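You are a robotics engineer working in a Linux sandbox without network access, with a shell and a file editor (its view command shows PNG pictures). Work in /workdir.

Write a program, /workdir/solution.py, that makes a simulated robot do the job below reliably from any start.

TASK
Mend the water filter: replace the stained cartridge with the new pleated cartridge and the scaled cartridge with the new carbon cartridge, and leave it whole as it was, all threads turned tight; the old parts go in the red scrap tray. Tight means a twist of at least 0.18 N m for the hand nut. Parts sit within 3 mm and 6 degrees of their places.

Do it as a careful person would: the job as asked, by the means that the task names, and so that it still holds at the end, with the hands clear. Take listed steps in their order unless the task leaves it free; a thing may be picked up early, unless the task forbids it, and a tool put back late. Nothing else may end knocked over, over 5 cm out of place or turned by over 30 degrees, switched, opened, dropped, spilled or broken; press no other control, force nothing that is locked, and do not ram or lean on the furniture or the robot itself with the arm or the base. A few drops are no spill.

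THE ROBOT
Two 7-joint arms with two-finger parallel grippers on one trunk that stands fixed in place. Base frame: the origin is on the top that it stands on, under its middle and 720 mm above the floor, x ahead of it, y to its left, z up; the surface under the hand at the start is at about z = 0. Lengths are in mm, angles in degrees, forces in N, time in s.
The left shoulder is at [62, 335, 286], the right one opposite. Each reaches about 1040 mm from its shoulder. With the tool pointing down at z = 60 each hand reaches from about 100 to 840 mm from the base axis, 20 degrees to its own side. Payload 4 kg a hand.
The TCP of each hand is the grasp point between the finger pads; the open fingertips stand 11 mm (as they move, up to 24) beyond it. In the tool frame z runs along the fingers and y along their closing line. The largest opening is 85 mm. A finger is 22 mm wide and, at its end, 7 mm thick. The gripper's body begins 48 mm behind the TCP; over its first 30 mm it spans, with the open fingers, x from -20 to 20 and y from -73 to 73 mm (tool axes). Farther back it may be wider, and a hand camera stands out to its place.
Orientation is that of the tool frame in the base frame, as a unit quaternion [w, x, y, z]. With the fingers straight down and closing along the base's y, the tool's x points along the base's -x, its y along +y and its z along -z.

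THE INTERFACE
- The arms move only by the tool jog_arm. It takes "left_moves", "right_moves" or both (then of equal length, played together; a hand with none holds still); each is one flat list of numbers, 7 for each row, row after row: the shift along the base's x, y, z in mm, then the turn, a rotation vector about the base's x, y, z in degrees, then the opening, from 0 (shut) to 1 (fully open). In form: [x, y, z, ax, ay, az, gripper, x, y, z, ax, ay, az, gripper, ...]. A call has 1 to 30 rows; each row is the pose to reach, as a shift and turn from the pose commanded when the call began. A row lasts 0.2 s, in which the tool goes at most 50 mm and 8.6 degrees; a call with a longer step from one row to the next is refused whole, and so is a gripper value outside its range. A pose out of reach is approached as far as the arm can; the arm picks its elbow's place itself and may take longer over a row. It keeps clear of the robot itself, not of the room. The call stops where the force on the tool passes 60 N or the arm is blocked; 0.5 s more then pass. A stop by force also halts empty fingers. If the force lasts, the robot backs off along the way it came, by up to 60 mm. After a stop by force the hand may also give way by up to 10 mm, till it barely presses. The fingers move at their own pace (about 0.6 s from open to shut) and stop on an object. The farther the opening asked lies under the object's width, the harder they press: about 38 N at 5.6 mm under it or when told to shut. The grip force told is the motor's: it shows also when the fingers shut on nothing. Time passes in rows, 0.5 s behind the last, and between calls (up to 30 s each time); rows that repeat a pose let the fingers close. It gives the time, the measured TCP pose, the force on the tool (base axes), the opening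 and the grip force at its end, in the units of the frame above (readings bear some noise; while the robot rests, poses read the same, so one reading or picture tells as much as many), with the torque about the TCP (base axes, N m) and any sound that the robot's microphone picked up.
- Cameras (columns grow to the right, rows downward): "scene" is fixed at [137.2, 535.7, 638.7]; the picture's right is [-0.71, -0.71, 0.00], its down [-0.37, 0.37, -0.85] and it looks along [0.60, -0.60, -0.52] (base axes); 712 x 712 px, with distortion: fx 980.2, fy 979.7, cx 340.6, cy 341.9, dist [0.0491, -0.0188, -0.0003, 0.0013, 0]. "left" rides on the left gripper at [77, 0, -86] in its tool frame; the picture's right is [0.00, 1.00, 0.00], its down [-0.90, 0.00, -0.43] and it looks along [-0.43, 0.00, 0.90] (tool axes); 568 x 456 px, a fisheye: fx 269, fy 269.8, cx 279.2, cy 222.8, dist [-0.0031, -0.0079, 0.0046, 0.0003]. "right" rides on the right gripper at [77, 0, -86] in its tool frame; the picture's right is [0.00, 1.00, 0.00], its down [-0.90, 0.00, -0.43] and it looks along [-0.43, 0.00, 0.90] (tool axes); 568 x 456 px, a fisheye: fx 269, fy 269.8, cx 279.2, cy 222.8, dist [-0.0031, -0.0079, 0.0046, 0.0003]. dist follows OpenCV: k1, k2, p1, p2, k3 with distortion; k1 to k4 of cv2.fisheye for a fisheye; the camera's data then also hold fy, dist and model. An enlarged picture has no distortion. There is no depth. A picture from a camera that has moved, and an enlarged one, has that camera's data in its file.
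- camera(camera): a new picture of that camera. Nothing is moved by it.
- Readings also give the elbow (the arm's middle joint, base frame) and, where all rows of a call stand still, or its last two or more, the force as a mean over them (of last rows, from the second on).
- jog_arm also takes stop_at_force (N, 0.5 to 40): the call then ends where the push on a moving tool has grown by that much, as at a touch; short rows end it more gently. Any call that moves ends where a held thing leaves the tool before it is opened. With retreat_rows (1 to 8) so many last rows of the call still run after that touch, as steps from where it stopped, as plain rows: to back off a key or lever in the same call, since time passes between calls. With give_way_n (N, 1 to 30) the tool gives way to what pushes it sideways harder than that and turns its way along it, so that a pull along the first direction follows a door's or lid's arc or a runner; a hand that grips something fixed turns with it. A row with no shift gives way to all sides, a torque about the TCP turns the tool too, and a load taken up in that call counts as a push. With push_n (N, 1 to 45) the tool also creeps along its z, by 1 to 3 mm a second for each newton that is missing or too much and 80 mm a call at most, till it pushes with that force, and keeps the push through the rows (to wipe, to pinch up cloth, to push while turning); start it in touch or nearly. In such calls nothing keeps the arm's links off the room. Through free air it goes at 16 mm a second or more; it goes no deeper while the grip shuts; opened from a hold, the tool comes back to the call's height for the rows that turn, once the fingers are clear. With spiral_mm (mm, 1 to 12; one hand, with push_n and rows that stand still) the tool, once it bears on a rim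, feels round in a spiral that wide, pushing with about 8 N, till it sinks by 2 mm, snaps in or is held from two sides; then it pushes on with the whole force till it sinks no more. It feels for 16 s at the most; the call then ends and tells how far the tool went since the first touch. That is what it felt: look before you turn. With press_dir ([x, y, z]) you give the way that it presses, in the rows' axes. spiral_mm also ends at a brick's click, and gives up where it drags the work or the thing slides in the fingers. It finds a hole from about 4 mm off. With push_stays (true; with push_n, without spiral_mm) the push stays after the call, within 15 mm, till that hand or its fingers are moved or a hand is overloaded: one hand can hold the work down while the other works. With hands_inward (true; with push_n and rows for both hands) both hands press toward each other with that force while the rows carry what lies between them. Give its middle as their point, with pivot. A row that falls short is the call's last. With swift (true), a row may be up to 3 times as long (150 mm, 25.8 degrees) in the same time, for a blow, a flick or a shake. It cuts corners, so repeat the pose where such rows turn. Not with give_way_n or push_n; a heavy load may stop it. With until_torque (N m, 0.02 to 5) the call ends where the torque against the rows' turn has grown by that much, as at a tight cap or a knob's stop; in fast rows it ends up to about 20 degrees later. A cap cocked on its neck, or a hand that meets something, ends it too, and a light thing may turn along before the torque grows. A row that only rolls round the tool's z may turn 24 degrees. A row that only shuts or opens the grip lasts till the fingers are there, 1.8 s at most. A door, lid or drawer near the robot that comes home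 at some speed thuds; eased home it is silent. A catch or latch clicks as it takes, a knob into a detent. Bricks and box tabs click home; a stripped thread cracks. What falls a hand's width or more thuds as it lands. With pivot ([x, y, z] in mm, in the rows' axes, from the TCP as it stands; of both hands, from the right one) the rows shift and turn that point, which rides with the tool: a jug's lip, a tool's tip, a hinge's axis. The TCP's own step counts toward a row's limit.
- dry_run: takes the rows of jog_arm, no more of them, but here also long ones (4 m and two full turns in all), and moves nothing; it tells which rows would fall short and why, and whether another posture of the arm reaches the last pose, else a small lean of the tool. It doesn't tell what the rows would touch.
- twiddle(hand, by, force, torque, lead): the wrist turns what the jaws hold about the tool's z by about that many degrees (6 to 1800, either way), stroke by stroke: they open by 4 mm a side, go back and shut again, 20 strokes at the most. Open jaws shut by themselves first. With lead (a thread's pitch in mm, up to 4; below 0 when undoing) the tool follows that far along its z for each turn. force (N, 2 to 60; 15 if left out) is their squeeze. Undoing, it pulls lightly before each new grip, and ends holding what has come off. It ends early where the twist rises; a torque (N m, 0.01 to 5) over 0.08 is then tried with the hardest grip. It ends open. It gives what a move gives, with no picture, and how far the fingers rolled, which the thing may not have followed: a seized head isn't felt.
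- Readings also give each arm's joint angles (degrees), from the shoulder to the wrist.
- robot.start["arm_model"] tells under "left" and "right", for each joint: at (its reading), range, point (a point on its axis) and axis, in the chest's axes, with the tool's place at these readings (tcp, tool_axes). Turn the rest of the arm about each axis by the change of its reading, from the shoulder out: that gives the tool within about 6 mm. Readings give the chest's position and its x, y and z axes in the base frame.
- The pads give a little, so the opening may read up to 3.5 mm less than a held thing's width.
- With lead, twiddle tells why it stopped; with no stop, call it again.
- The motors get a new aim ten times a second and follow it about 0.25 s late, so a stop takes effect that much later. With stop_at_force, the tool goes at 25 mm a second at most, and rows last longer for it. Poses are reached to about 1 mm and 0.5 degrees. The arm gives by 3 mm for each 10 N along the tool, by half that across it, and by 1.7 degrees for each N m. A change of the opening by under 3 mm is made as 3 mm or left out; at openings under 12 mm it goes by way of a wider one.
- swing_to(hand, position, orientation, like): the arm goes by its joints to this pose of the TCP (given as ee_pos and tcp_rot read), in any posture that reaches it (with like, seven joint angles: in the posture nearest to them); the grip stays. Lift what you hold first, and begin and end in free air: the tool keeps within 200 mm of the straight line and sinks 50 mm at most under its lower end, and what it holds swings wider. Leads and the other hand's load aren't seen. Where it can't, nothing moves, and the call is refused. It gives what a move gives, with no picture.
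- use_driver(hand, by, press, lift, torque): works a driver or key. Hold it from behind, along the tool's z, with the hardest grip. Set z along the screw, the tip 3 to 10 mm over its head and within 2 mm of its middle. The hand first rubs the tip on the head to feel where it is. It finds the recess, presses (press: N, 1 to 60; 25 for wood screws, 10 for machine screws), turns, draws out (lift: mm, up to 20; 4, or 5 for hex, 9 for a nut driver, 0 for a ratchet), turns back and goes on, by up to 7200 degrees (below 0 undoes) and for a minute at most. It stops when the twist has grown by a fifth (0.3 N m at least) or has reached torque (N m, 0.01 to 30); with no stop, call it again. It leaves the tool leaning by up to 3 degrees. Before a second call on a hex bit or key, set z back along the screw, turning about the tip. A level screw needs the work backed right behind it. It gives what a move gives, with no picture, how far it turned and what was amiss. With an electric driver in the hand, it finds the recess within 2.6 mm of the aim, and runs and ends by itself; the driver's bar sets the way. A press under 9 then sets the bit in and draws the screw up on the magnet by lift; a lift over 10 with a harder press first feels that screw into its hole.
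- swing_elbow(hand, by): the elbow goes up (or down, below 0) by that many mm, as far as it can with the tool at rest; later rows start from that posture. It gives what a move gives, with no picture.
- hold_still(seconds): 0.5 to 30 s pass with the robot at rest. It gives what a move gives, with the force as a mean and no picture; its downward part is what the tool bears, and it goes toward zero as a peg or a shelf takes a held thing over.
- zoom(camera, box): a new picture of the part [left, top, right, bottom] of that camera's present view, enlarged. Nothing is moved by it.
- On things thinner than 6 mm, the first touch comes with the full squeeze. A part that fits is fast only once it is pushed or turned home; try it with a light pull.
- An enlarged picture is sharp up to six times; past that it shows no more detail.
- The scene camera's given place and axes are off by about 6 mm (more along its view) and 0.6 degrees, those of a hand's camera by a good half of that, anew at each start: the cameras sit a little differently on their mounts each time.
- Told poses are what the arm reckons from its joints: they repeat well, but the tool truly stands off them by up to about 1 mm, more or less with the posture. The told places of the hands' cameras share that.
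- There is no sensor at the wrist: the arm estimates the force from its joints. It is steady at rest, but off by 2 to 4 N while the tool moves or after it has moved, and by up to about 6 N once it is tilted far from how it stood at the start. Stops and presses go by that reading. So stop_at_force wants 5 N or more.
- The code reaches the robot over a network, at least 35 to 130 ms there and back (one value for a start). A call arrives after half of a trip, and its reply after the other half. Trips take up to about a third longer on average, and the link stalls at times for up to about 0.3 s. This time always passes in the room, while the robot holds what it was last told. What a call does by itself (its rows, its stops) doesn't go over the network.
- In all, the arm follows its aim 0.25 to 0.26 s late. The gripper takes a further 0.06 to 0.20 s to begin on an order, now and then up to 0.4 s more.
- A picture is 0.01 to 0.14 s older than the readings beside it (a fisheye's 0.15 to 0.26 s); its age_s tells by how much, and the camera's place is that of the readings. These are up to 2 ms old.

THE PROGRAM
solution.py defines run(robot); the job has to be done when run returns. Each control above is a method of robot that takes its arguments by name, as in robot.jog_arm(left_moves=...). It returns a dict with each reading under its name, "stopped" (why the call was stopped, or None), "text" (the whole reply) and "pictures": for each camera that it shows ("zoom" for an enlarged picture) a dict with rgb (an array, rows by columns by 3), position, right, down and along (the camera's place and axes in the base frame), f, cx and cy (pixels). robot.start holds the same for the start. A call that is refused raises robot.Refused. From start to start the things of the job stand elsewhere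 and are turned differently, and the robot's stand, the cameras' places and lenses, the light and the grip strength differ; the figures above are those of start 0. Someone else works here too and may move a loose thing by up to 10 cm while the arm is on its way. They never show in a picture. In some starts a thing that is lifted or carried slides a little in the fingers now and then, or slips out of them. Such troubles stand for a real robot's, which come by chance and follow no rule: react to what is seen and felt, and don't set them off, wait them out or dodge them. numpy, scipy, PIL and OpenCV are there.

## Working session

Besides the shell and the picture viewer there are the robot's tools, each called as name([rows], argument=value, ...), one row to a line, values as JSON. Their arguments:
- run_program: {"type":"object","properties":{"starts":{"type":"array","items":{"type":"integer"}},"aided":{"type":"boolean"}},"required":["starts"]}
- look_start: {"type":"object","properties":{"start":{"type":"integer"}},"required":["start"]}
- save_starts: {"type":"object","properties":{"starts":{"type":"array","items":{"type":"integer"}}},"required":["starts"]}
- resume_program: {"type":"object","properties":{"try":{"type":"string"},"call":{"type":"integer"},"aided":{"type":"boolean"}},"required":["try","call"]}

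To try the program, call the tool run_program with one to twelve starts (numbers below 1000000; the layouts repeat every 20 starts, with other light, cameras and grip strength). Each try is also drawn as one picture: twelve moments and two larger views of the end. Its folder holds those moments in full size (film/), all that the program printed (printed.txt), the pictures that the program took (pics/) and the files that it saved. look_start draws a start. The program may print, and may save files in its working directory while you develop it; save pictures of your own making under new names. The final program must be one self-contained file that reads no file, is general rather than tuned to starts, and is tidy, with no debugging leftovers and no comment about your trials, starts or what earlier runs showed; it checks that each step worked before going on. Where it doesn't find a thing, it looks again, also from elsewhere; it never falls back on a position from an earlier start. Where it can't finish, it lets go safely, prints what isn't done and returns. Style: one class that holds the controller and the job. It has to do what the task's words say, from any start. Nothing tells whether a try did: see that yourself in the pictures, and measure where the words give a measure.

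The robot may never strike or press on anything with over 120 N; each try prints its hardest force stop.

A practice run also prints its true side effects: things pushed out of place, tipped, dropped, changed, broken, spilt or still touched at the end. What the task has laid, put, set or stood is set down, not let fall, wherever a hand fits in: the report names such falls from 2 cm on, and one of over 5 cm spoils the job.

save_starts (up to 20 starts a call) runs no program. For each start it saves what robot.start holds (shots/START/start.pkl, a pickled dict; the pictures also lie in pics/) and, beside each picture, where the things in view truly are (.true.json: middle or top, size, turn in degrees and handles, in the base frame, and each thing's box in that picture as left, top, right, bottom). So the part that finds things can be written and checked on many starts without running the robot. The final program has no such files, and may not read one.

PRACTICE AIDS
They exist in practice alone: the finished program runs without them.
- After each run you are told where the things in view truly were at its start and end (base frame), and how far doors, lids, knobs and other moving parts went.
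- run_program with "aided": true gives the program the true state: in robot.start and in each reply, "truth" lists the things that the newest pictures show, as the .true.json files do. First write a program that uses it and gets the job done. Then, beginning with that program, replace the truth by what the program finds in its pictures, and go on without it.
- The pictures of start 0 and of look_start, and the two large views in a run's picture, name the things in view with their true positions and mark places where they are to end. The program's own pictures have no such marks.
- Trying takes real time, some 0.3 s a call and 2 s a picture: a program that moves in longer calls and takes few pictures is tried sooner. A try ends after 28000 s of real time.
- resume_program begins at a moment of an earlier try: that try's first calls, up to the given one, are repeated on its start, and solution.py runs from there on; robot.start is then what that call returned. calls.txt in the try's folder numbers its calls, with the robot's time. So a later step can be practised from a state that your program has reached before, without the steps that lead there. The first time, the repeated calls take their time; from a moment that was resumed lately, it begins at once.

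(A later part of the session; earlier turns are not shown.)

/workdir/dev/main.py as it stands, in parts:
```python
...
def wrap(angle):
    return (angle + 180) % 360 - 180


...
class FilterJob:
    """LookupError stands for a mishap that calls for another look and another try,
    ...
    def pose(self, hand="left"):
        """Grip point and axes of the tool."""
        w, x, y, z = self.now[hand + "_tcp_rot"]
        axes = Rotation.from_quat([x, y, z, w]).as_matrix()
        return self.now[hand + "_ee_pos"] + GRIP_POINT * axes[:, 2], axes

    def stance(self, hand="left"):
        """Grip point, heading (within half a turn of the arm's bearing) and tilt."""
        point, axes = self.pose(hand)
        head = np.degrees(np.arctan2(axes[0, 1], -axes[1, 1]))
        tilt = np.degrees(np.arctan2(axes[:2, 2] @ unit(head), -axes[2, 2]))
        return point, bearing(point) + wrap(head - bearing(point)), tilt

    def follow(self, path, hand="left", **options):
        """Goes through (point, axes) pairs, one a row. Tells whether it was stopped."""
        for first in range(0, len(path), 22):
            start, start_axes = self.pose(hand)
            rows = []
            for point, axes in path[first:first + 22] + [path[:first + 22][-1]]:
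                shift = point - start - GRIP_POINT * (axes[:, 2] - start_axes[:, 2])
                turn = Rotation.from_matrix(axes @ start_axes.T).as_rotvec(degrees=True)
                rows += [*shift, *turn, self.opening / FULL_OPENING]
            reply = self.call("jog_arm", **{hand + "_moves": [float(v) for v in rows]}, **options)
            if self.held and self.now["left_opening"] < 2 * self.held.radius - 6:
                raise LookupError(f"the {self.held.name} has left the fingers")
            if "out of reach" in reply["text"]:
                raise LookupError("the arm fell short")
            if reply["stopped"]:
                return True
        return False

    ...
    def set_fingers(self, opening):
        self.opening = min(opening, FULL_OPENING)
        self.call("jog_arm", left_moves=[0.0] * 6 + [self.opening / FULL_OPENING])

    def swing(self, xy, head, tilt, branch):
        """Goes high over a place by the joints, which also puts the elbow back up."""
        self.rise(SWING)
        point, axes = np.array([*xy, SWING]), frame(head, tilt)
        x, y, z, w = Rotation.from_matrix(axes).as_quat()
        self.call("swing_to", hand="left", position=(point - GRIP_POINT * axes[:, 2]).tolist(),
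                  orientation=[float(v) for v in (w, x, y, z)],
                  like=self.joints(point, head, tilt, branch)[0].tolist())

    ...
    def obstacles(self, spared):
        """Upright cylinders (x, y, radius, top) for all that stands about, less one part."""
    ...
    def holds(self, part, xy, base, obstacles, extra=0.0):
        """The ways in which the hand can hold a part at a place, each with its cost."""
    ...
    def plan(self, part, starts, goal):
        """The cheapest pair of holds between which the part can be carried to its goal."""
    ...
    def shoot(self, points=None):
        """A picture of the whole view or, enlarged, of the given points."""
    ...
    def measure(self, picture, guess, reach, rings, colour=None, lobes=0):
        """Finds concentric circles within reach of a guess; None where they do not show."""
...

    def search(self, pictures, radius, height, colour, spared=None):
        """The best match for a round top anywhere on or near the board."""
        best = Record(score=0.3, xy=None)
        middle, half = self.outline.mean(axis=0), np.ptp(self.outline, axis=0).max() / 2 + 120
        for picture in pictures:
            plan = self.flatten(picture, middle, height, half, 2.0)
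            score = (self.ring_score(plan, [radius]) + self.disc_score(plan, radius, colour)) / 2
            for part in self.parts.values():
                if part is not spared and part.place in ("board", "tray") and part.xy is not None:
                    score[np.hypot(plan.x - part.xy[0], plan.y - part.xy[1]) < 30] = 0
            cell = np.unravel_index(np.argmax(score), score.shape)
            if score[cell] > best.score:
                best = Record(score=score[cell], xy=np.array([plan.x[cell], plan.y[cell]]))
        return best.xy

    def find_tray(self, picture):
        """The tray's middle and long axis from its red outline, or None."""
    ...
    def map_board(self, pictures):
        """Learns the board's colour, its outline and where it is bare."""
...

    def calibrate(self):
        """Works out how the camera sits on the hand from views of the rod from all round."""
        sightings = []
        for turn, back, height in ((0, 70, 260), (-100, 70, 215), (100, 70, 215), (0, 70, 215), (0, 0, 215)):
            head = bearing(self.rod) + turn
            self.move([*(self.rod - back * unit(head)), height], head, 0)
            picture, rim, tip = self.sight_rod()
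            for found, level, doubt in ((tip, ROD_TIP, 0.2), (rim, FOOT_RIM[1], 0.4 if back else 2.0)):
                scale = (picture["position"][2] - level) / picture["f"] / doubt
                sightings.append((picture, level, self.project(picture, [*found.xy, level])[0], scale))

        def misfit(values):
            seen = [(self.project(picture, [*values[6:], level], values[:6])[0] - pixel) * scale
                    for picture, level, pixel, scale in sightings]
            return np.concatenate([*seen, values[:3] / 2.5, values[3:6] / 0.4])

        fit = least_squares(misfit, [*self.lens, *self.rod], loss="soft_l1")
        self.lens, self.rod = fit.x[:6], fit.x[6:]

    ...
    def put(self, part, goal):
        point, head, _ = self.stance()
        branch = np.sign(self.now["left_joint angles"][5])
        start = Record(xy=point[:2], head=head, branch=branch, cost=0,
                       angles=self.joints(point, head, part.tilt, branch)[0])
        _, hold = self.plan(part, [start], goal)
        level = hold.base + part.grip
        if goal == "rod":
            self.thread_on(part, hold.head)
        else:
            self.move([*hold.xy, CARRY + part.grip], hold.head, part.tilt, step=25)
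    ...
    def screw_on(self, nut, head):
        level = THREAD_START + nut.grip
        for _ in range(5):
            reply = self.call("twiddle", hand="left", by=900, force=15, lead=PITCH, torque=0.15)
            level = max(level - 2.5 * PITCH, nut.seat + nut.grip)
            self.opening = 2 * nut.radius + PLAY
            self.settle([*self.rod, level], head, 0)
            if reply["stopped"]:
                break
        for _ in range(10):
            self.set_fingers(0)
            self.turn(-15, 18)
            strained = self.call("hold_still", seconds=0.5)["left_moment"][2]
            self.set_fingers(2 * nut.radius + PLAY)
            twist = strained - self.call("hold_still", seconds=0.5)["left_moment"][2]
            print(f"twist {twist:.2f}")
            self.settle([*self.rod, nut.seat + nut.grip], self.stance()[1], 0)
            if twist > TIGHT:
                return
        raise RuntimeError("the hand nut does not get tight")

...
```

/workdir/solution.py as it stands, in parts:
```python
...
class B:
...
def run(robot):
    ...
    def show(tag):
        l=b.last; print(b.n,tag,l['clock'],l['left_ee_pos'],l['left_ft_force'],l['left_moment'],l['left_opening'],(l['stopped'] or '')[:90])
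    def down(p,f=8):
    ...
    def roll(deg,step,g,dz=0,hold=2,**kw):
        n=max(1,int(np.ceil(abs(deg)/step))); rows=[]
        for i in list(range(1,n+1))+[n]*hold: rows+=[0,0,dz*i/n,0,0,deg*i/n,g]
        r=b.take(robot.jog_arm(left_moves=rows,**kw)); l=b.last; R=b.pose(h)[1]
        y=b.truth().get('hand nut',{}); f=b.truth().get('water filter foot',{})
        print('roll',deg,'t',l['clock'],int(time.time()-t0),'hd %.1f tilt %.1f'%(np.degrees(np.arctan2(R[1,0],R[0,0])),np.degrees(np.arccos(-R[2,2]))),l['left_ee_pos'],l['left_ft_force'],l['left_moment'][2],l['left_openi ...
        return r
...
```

```bash
cd /workdir; cat > dev/offline.py <<'E'
import sys,json,glob,pickle,time,cv2; sys.path.insert(0,'/workdir/dev')
import numpy as np, main
from main import *
np.set_printoptions(precision=2,suppress=True,linewidth=200)
def truth(s):
    T={}
    for f in glob.glob(f'/workdir/shots/{s%20}/pics/*.true.json'):
        for t in json.load(open(f))['things']:
            if 'centre' in t: T[t['name']]=t
    return T
def job(s):
    d=pickle.load(open(f'/workdir/shots/{s%20}/start.pkl','rb'))
    return FilterJob(Record(start=d))
def tones(p):
    p=dict(p); r,g,b=np.moveaxis(np.log(p['rgb'].astype(np.float32)+6),2,0); p['tones']=np.dstack([r-g,b-g,(r+g+b)/3]); return p
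def load(f):
    p=json.load(open(f[:-4]+'.json')); p['rgb']=cv2.imread(f)[...,::-1].copy(); return tones(p)
def mock(s):
    j=job(s); T=truth(s); j.rod=np.array(T['hand nut']['centre'][:2]); A=j.rod[0]>400
    j.tray=Record(xy=j.rod+([190,0] if A else [0,190]),angle=0 if A else 90)
    for n,p in j.parts.items():
        if p.place=='board': p.xy=np.array(T[n]['centre'][:2])
    ax=3.0*np.arange(-173,174); x,y=np.meshgrid(520+ax,ax); c=j.rod+([0,-50] if A else [50,0]); h=(350,180) if A else (180,350)
    j.room=Record(x=x,y=y,free=np.maximum(0,np.minimum(h[0]-abs(x-c[0]),h[1]-abs(y-c[1]))))
    return j
E
cat > tmp/t_plan.py <<'E'
import sys; sys.path.insert(0,'dev')
from offline import *
steps = [("hand nut", "board"), ("sealing collar", "board"), ("filter bowl", "board"),("scaled cartridge", "tray"), ("stained cartridge", "tray"),("new pleated cartridge", "rod"), ("new carbon cartridge", "rod"),("filter bowl", "rod"), ("sealing collar", "rod"), ("hand nut", "rod")]
for s in range(20):
    j=mock(s); t=time.time(); out=[]
    for n,g in steps:
        p=j.parts[n]
        if p.place=='rod': p.xy=j.rod
        try: a,b=j.plan(p,j.holds(p,p.xy,p.base,j.obstacles(p)),g)
        except RuntimeError as e: print(s,e); break
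        if s in(0,3,12): print('   ',n,g,a.xy,'%.0f'%a.head,a.angles.round(),'%.2f'%a.cost,'->',b.xy,'%.0f'%b.head,b.angles.round(),'%.2f'%b.cost)
        out.append('%.1f/%.1f'%(a.cost,b.cost)); p.xy,p.base,p.place=b.xy,b.base,g
    print(s,' '.join(out),'%.1fs'%(time.time()-t))
E
python3 tmp/t_plan.py
```

```text
    hand nut board [640.  15.] -29 [29. 56.  0. 41. -0. 83. -0.] 0.88 -> [451. -99.] -18 [ 48.  53.   0.  76.  -0.  51. -30.] 1.28
    sealing collar board [640.  15.] -29 [29. 56.  0. 43. -0. 81. -0.] 0.91 -> [361. -84.] -54 [54. 46.  0. 92. -0. 42.  0.] 1.55
    filter bowl board [640.  15.] 16 [  44.   47.    0.   86.   58.   41. -104.] 0.62 -> [ 556. -129.] 2 [  58.   50.    0.   83.   59.   41. -105.] 1.33
    scaled cartridge tray [640.  15.] 16 [  44.   46.    0.   86.   58.   41. -104.] 0.61 -> [858.  15.] -7 [ 26.  68.   0.  52.  30.  25. -43.] 1.52
    stained cartridge tray [640.  15.] -89 [ 11.  56.   0.  75. -52.  53. 112.] 0.79 -> [802.  15.] -38 [ 18.  61.   0.  68. -46.  18.  60.] 2.56
    new pleated cartridge rod [500.  25.] -125 [ 14.  57.   0.  79. -41.  67. 135.] 1.49 -> [640.  15.] -89 [ 11.  56.   0.  75. -52.  53. 112.] 0.79
    new carbon cartridge rod [431.   6.] -116 [ 17.  50.   0.  99. -53.  53. 141.] 1.55 -> [640.  15.] -74 [ 13.  46.   0.  86. -58.  41. 104.] 0.60
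    filter bowl rod [ 556. -129.] 2 [  58.   50.    0.   83.   59.   41. -105.] 0.63 -> [640.  15.] 16 [  44.   47.    0.   86.   58.   41. -104.] 0.62
    sealing collar rod [361. -84.] -39 [ 54.  46.   0.  92.  -0.  42. -15.] 0.30 -> [640.  15.] -29 [29. 56.  0. 43. -0. 81. -0.] 0.91
    hand nut rod [451. -99.] -48 [48. 53.  0. 76. -0. 51.  0.] 0.34 -> [640.  15.] -29 [29. 56.  0. 41. -0. 83. -0.] 0.88
0 0.9/1.3 0.9/1.5 0.6/1.3 0.6/1.5 0.8/2.6 1.5/0.8 1.5/0.6 0.6/0.6 0.3/0.9 0.3/0.9 0.5s
1 0.9/1.2 0.9/1.5 0.6/1.3 0.6/1.5 0.8/2.6 1.3/0.8 1.5/0.6 0.6/0.6 0.3/0.9 0.2/0.9 0.5s
2 0.9/1.0 0.9/1.3 0.6/1.4 0.6/1.5 0.8/2.6 1.9/0.8 1.8/0.6 0.6/0.6 0.4/0.9 0.3/0.9 0.5s
    hand nut board [285.  40.] -82 [ 52.  18.   0. 113.  -0.  50.  30.] 0.25 -> [436. 111.] -45 [ 30.  40.   0. 108.  -0.  32.  15.] 1.02
    sealing collar board [285.  40.] -82 [ 52.  19.   0. 114.  -0.  48.  30.] 0.25 -> [436. -24.] -88 [43. 46.  0. 91. -0. 43. 45.] 1.08
    filter bowl board [285.  40.] -112 [ 18.  29.   0. 130. 116. -46. -30.] 1.50 -> [376. -99.] -99 [ 33.  39.   0. 113. 103. -37. -47.] 2.23
    scaled cartridge tray [285.  40.] -112 [ 18.  29.   0. 130. 117. -46. -31.] 1.50 -> [285. 258.] -108 [-23.  41.   0. 132. 136. -44.  -7.] 3.11
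    stained cartridge tray [285.  40.] -112 [ 18.  37.   0. 131. 108. -42. -18.] 1.57 -> [285. 202.] -105 [-14.  41.   0. 137. 121. -41.  -3.] 3.81
    new pleated cartridge rod [ 356. -196.] 14 [  80.   59.    0.   75.   48.   60. -125.] 1.16 -> [285.  40.] 53 [  77.   45.    0.  103.   33.   64. -153.] 2.36
    new carbon cartridge rod [ 280. -130.] 26 [  86.   55.    0.   84.   41.   65. -138.] 1.54 -> [285.  40.] 53 [  77.   40.    0.  102.   32.   70. -150.] 2.14
    filter bowl rod [376. -99.] -99 [ 33.  39.   0. 113. 103. -37. -47.] 1.46 -> [285.  40.] -112 [ 18.  29.   0. 130. 116. -46. -30.] 1.50
    sealing collar rod [436. -24.] -88 [43. 46.  0. 91. -0. 43. 45.] 0.35 -> [285.  40.] -82 [ 52.  19.   0. 114.  -0.  48.  30.] 0.25
    hand nut rod [436. 111.] -45 [ 30.  40.   0. 108.  -0.  32.  15.] 0.28 -> [285.  40.] -82 [ 52.  18.   0. 113.  -0.  50.  30.] 0.25
3 0.3/1.0 0.3/1.1 1.5/2.2 1.5/3.1 1.6/3.8 1.2/2.4 1.5/2.1 1.5/1.5 0.3/0.3 0.3/0.3 0.6s
4 0.9/1.2 0.9/1.3 0.6/1.4 0.6/1.5 0.8/2.6 1.7/0.8 1.6/0.6 0.6/0.6 0.3/0.9 0.3/0.9 0.5s
5 0.3/1.0 0.3/1.1 1.8/1.7 1.5/3.1 1.6/3.8 1.9/1.6 1.2/1.8 0.9/1.8 0.3/0.3 0.3/0.3 0.6s
6 0.9/1.4 0.9/1.4 0.6/1.3 0.6/1.5 0.8/2.6 1.4/0.8 1.6/0.6 0.6/0.6 0.2/0.9 0.3/0.9 0.5s
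7 0.9/1.4 0.9/1.4 0.6/1.3 0.6/1.5 0.8/2.6 1.4/0.8 1.5/0.6 0.6/0.6 0.2/0.9 0.3/0.9 0.5s
8 0.9/1.2 0.9/1.5 0.6/1.3 0.6/1.5 0.8/2.6 1.3/0.8 1.5/0.6 0.6/0.6 0.3/0.9 0.2/0.9 0.5s
9 0.3/1.0 0.3/1.1 1.8/1.8 1.5/3.1 1.6/3.8 1.6/1.6 1.7/1.5 0.9/1.8 0.3/0.3 0.3/0.3 0.6s
10 0.3/1.0 0.3/1.1 1.5/2.3 1.5/3.1 1.6/3.8 1.1/2.4 1.2/1.8 1.6/1.5 0.3/0.3 0.3/0.3 0.6s
11 0.9/1.2 0.9/1.5 0.6/1.3 0.6/1.5 0.8/2.6 1.3/0.8 1.5/0.6 0.6/0.6 0.3/0.9 0.2/0.9 0.5s
    hand nut board [540.  15.] -33 [33. 42.  0. 69. -0. 69. -0.] 0.33 -> [ 421. -114.] -36 [ 51.  52.   0.  78.  -0.  50. -15.] 1.13
    sealing collar board [540.  15.] -33 [33. 43.  0. 70. -0. 67. -0.] 0.33 -> [346.  66.] -58 [ 43.  36.   0. 117.  -0.  27.  15.] 1.22
    filter bowl board [540.  15.] 27 [  54.   44.    0.   94.   55.   51. -120.] 0.90 -> [ 571. -144.] 2 [  57.   52.    0.   78.   56.   42. -101.] 1.37
    scaled cartridge tray [540.  15.] 27 [  54.   43.    0.   93.   55.   51. -119.] 0.89 -> [758.  15.] 6 [ 34.  60.   0.  72.  59.  29. -88.] 1.40
    stained cartridge tray [540.  15.] 42 [  54.   53.    0.   82.   48.   60. -126.] 1.13 -> [702.  15.] 34 [  42.   64.    0.   60.   49.   56. -105.] 2.15
    new pleated cartridge rod [324. -47.] -145 [ 31.  51.   0.  95. -42.  60. 144.] 1.75 -> [540.  15.] -108 [ 13.  53.   0.  82. -48.  60. 126.] 1.13
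    new carbon cartridge rod [418.  -4.] 32 [  67.   50.    0.  100.   53.   52. -141.] 1.70 -> [540.  15.] 27 [  54.   43.    0.   93.   55.   51. -119.] 0.89
    filter bowl rod [ 571. -144.] 2 [  57.   52.    0.   78.   56.   42. -101.] 0.56 -> [540.  15.] 27 [  54.   44.    0.   94.   55.   51. -120.] 0.90
    sealing collar rod [346.  66.] -58 [ 43.  36.   0. 117.  -0.  27.  15.] 0.35 -> [540.  15.] -33 [33. 43.  0. 70. -0. 67. -0.] 0.33
    hand nut rod [ 421. -114.] -51 [51. 52.  0. 78. -0. 50.  0.] 0.34 -> [540.  15.] -33 [33. 42.  0. 69. -0. 69. -0.] 0.33
12 0.3/1.1 0.3/1.2 0.9/1.4 0.9/1.4 1.1/2.1 1.8/1.1 1.7/0.9 0.6/0.9 0.4/0.3 0.3/0.3 0.6s
13 0.9/1.3 0.9/1.6 0.6/1.3 0.6/1.5 0.8/2.6 1.7/0.8 1.6/0.6 0.6/0.6 0.3/0.9 0.3/0.9 0.5s
14 0.9/1.4 0.9/1.7 0.6/1.3 0.6/1.5 0.8/2.6 1.4/0.8 1.3/0.6 0.6/0.6 0.3/0.9 0.3/0.9 0.6s
15 0.3/1.0 0.3/1.1 1.8/1.9 1.5/3.1 1.6/3.8 1.1/2.4 1.8/1.5 1.0/1.8 0.3/0.3 0.3/0.3 0.6s
16 0.3/1.0 0.3/1.1 1.8/1.7 1.5/3.1 1.6/3.8 1.8/1.6 1.6/1.5 0.9/1.8 0.3/0.3 0.3/0.3 0.6s
17 0.3/1.0 0.3/1.1 1.8/1.7 1.5/3.1 1.6/3.8 1.0/2.4 1.8/1.5 0.9/1.8 0.3/0.3 0.3/0.3 0.6s
18 0.3/1.0 0.3/1.1 1.8/1.8 1.5/3.1 1.6/3.8 1.6/1.6 1.0/2.1 0.9/1.8 0.3/0.3 0.3/0.3 0.6s
19 0.3/1.0 0.3/1.1 1.5/2.4 1.5/3.1 1.6/3.8 1.7/1.6 1.1/1.8 1.5/1.5 0.3/0.3 0.3/0.3 0.6s
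```

```bash
cd /workdir; cat > tmp/t_vis.py <<'E'
import sys; sys.path.insert(0,'dev')
from offline import *
# survey functions on the start pictures
for s in range(0,20,2):
    j=job(s); T=truth(s); pics=[tones(j.robot.start['pictures'][c]) for c in('left','right')]
    t=time.time(); j.map_board(pics); rod=j.search(pics,*FOOT_RIM,WHITE); tr=[j.find_tray(p) for p in pics]
    e=[]
    for n in('new pleated cartridge','new carbon cartridge'):
        p=j.parts[n]; xy=j.search(pics,21,55,p.colour,p); e.append(None if xy is None else xy-T[n]['centre'][:2])
    print(s,j.board_colour,j.outline.round().ravel(),'rod',rod,e,[(t.xy.round(),round(t.angle)) for t in tr if t],'%.1f'%(time.time()-t))
j=job(0); j.map_board([tones(j.robot.start['pictures'][c]) for c in('left','right')])
def m(f,guess,reach,rings,colour=None,lobes=0):
    p=load(f); t=time.time(); r=j.measure(p,np.array(guess,float),reach,rings,colour,lobes)
    print(f[-12:],r and (r.xy-guess,round(r.radius,2),round(r.support,2),round(float(r.score),2)),'%.2fs'%(time.time()-t))
A='runs/005_start0/pics/%03d_zoom.png'; B='runs/009_start0/pics/%03d_zoom.png'
for f in(A%40,A%44,A%60,A%63,A%66,A%84,A%89,A%93,A%104,A%124,B%127,B%142,B%151,B%164,B%173,B%187,B%193,B%208): m(f,(640,15),6,TIP_RINGS)
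for f in(A%63,B%151,B%173,B%193): m(f,(640,15),12,[FOOT_RIM])
m(A%35,(640,-110),15,[(17,27)],BLACK,8); m(A%55,(560,-110),15,[(20,22.3)],BLUE); m(A%80,(730,-110),15,[(28,116.3)]); m(B%176,(730,-110),40,[(28,116.3)]); m(B%179,(730,-110),10,[(28,116.3)])
m(B%133,(500,25),15,[(21,54.3)],BLUE); m(B%137,(500,25),15,[(21,54.3)],BLUE); m(B%155,(431,6),15,[(21,54.3)],GREEN); m(A%84,(640,15),15,[(21,131.3)],OLIVE); m(A%104,(640,15),15,[(21,84.3)],SLATE)
m(A%93,(640,15),8,[(21,226.3)],OLIVE); m(A%113,(640,15),8,[(21,226.3)],SLATE); m(A%28,(640,15),8,[(17,209)],BLACK,8); m(A%47,(640,15),8,[(20,206.3)],BLUE); m(A%72,(640,15),8,[(28,298.3)])
E
python3 tmp/t_vis.py
```

```text
0 [-0.12  0.1   4.54] [ 283.  144.  283. -216.  580. -216.  580.  144.] rod [ 515.5 -272. ] [array([-6.5, -1. ]), array([-7.5, -0. ])] [] 0.3
2 [-0.14  0.14  4.63] [ 286. -216.  616. -216.  616.  144.  286.  144.] rod [ 329. -248.] [array([-6., -2.]), array([-4.,  2.])] [] 0.3
4 [-0.12  0.13  4.59] [ 292. -213.  565. -213.  565.  147.  292.  147.] rod [ 502.5 -267. ] [array([0.5, 3. ]), array([-1.5,  6. ])] [] 0.3
6 [-0.13  0.17  4.53] [ 289. -216.  595. -216.  595.  147.  289.  147.] rod [ 370.  -240.5] [array([-4. ,  0.5]), array([-3. , -0.5])] [] 0.3
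8 [-0.1   0.07  4.68] [ 289. -213.  628. -213.  628.  144.  289.  144.] rod [610.5  23.5] [array([-0.5,  2.5]), array([-0.5,  0.5])] [] 0.3
10 [-0.11  0.13  4.35] [ 155. -305.  512. -307.  516.  387.  160.  389.] rod [285.85  40.8 ] [array([-1.15,  1.8 ]), array([-2.15,  1.8 ])] [(array([286., 228.]), 90), (array([287., 231.]), 90)] 0.6
12 [-0.29  0.17  4.48] [ 190. -216.  598. -216.  598.  144.  190.  144.] rod [536.  16.] [array([-2., -1.]), array([-2.,  0.])] [] 0.3
14 [-0.17  0.17  4.56] [ 286.  147.  286. -222.  622. -222.  622.  147.] rod [ 330.  -257.5] [array([-3. , -7.5]), array([-4. ,  2.5])] [] 0.3
16 [-0.08  0.09  4.46] [ 154. -309.  514. -309.  514.  384.  154.  384.] rod [286.   35.5] [array([-3. , -2.5]), array([-3. , -2.5])] [(array([286., 226.]), 90), (array([284., 229.]), 89)] 0.5
18 [-0.17  0.16  4.4 ] [ 157. -309.  517. -309.  517.  393.  157.  393.] rod [285.  40.] [array([2., 0.]), array([3., 0.])] [(array([287., 229.]), 90), (array([288., 235.]), 90)] 0.6
040_zoom.png (array([ 3.78, -2.58]), np.float64(4.13), np.float64(0.81), 0.61) 0.02s
044_zoom.png (array([ 1.67, -0.68]), np.float64(3.73), np.float64(0.43), 0.45) 0.02s
060_zoom.png (array([4.1 , 0.83]), np.float64(4.14), np.float64(0.95), 0.58) 0.02s
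063_zoom.png (array([4.3, 0.8]), np.float64(4.19), np.float64(0.95), 0.48) 0.02s
066_zoom.png (array([4.09, 0.65]), np.float64(4.02), np.float64(0.52), 0.42) 0.02s
084_zoom.png (array([3.91, 0.54]), np.float64(4.16), np.float64(0.97), 0.58) 0.02s
089_zoom.png (array([5.03, 0.56]), np.float64(3.81), np.float64(0.52), 0.32) 0.02s
093_zoom.png (array([4.04, 0.44]), np.float64(4.14), np.float64(0.96), 0.77) 0.02s
104_zoom.png (array([4.05, 0.78]), np.float64(4.14), np.float64(0.94), 0.54) 0.02s
124_zoom.png (array([4.14, 0.38]), np.float64(4.12), np.float64(0.95), 0.38) 0.02s
127_zoom.png (array([4.02, 0.29]), np.float64(4.13), np.float64(0.94), 0.34) 0.02s
142_zoom.png (array([4.16, 0.38]), np.float64(4.13), np.float64(0.88), 0.43) 0.02s
151_zoom.png (array([4.26, 0.52]), np.float64(4.15), np.float64(1.0), 0.6) 0.02s
164_zoom.png (array([4.04, 0.48]), np.float64(4.15), np.float64(0.91), 0.91) 0.02s
173_zoom.png (array([4.41, 0.86]), np.float64(4.16), np.float64(0.95), 0.59) 0.02s
187_zoom.png (array([4.25, 0.63]), np.float64(4.02), np.float64(0.6), 0.66) 0.01s
193_zoom.png (array([4.22, 0.67]), np.float64(4.14), np.float64(0.94), 0.57) 0.02s
208_zoom.png (array([ 3.79, -2.57]), np.float64(4.1), np.float64(0.83), 0.6) 0.02s
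063_zoom.png (array([4.19, 1.18]), np.float64(56.51), np.float64(0.66), 0.78) 0.01s
151_zoom.png (array([4.33, 0.92]), np.float64(56.37), np.float64(0.89), 0.95) 0.01s
173_zoom.png (array([4.61, 1.37]), np.float64(56.37), np.float64(0.9), 0.96) 0.01s
193_zoom.png (array([4.33, 1.08]), np.float64(56.36), np.float64(0.99), 0.94) 0.01s
035_zoom.png (array([-2.35,  5.47]), np.float64(17.79), np.float64(1.0), 0.72) 0.01s
055_zoom.png (array([ 3.56, -3.13]), np.float64(20.51), np.float64(0.98), 0.86) 0.02s
080_zoom.png (array([3.98, 0.44]), np.float64(27.56), np.float64(0.88), 0.86) 0.01s
176_zoom.png (array([4.62, 0.89]), np.float64(27.64), np.float64(0.81), 0.86) 0.01s
179_zoom.png (array([ 3.96, -0.03]), np.float64(28.01), np.float64(0.91), 0.57) 0.01s
133_zoom.png (array([4.02, 0.05]), np.float64(21.75), np.float64(1.0), 0.93) 0.02s
137_zoom.png (array([4.78, 0.31]), np.float64(22.03), np.float64(0.84), 0.76) 0.02s
155_zoom.png (array([4.36, 0.51]), np.float64(21.8), np.float64(1.0), 0.96) 0.02s
084_zoom.png (array([4.25, 1.23]), np.float64(21.56), np.float64(0.98), 0.85) 0.02s
104_zoom.png (array([4.07, 1.3 ]), np.float64(21.48), np.float64(1.0), 0.86) 0.01s
093_zoom.png (array([4.65, 1.06]), np.float64(22.17), np.float64(0.61), 0.65) 0.01s
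113_zoom.png (array([3.67, 0.67]), np.float64(21.85), np.float64(0.68), 0.49) 0.01s
028_zoom.png (array([-0.26,  2.48]), np.float64(16.82), np.float64(0.7), 0.42) 0.02s
047_zoom.png (array([ 2.43, -1.52]), np.float64(20.79), np.float64(0.74), 0.64) 0.02s
072_zoom.png None 0.01s
```

```bash
cd /workdir; python3 - <<'E'
s=open('dev/main.py').read()
s=s.replace("""            for part in self.parts.values():
                if part is not spared and part.place in ("board", "tray") and part.xy is not None:
""","""            score -= 0.3 * ~self.on_board(plan.x, plan.y)
            for part in self.parts.values():
                if part is not spared and part.place in ("board", "tray") and part.xy is not None:
""")
s=s.replace("""    def search(self,""","""    def on_board(self, x, y):
        corners = self.outline
        sides = [(x - a[0]) * (b[1] - a[1]) - (y - a[1]) * (b[0] - a[0]) > 0
                 for a, b in zip(corners, np.roll(corners, 1, axis=0))]
        return np.all(sides, axis=0) | ~np.any(sides, axis=0)

    def search(self,""")
s=s.replace("values[:3] / 2.5","values[:3] / 3")
open('dev/main.py','w').write(s)
E
cat > dev/wrap.py <<'E'


# ---- development wrapper
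import pickle, time, traceback
np.set_printoptions(precision=2, suppress=True, linewidth=200)
class Dev(FilterJob):
    def __init__(s, robot):
        s.n = 0; s.log = []; s.T = {}; s.t0 = time.time(); s.out = open('log.txt', 'w')
        super().__init__(robot); s.note(robot.start)
    def say(s, *a):
        print(s.n, *a, file=s.out, flush=True)
    def note(s, r):
        for t in r.get('truth', []) or []:
            if 'centre' in t: s.T[t['name']] = dict(t, n=s.n)
    def tr(s, name):
        t = s.T.get(name)
        return '' if not t else 'T%s z%s tilt%s yaw%s%s' % (t['centre'][:2], t['foot_top_z'], t['tilt'], t['yaw'], '' if t['n'] == s.n else ' (old)')
    def call(s, control, **a):
        s.n += 1
        try: r = super().call(control, **a)
        except s.robot.Refused as e:
            s.say('REFUSED', control, e); raise
        s.note(r)
        if control not in ('zoom', 'camera'):
            p, h, t = s.stance(); l = s.now
            extra = ' | '.join(x[:160] for x in r['text'].split('\n') if not x.startswith(('right', 'chest', 'left_', 'left j', 'clock', 'stopped', 'truth')))
            s.say('  ', control, {k: v for k, v in a.items() if k not in ('left_moves', 'right_moves', 'hand', 'position', 'orientation', 'like')} or '', 't%.0f/%.0f' % (l['clock'], time.time() - s.t0), p.round(1), 'h%.0f t%.1f' % (h, t), 'F', l['left_ft_force'], 'Mz', l['left_moment'][2], 'op', l['left_opening'], 'J', np.round(l['left_joint angles']).astype(int), (r['stopped'] or '')[:100], extra[:300], s.tr(s.held.name) if s.held else '')
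        return r
    def measure(s, picture, guess, reach, rings, colour=None, lobes=0):
        r = super().measure(picture, guess, reach, rings, colour, lobes)
        s.log.append(dict(n=s.n, guess=np.array(guess), reach=reach, rings=rings, colour=colour, lobes=lobes, lens=s.lens.copy(), board=s.board_colour, result=r and vars(r), held=s.held and s.held.name, pose=s.pose(), T=dict(s.T)))
        s.say('MEASURE', np.round(rings[0], 1), 'guess', np.round(guess, 1), r and 'xy %s r %.2f sup %.2f sc %.2f' % (r.xy, r.radius, r.support, r.score))
        return r
    def sight_part(s, part, reach):
        r = super().sight_part(part, reach); s.say('PART', part.name, part.place, 'base %.1f' % part.base, 'hand', s.pose()[0].round(1), s.tr(part.name)); return r
    def sight_rod(s, *a, **k):
        r = super().sight_rod(*a, **k); s.say('ROD', s.rod, s.tr('water filter foot')); return r
    def take_stock(s):
        super().take_stock()
        s.say('STOCK board', s.board_colour, s.outline.round().ravel(), 'rod', s.rod, 'tray', s.tray, [(p.xy, s.tr(p.name)) for p in s.parts.values() if p.place == 'board'])
    def calibrate(s):
        super().calibrate(); s.say('LENS', s.lens, s.rod); print('lens', s.lens, s.rod)
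        if STOP == 'calibrate': raise RuntimeError('stop')
    def bring(s, name, goal):
        s.say('=====', name, goal); super().bring(name, goal)
        if STOP == (name, goal): raise RuntimeError('stop')
def run(robot):
    job = Dev(robot)
    try: job.run()
    except Exception as e:
        print('EXC', job.n, repr(e)); job.say(traceback.format_exc())
        try: job.shoot(); job.call('camera', camera='scene'); job.say(job.T)
        except Exception: pass
    pickle.dump(job.log, open('log.pkl', 'wb')); print('calls', job.n, 'clock', job.now['clock'], 'real', int(time.time() - job.t0))
E
cat > dev/build.sh <<'E'
#!/bin/bash
cd /workdir; { cat dev/main.py dev/wrap.py; echo "STOP = ${1:-None}"; } > solution.py; python3 -c "import ast;ast.parse(open('solution.py').read())"
E
chmod +x dev/build.sh; dev/build.sh "'calibrate'"
```

```text
(no output)
```

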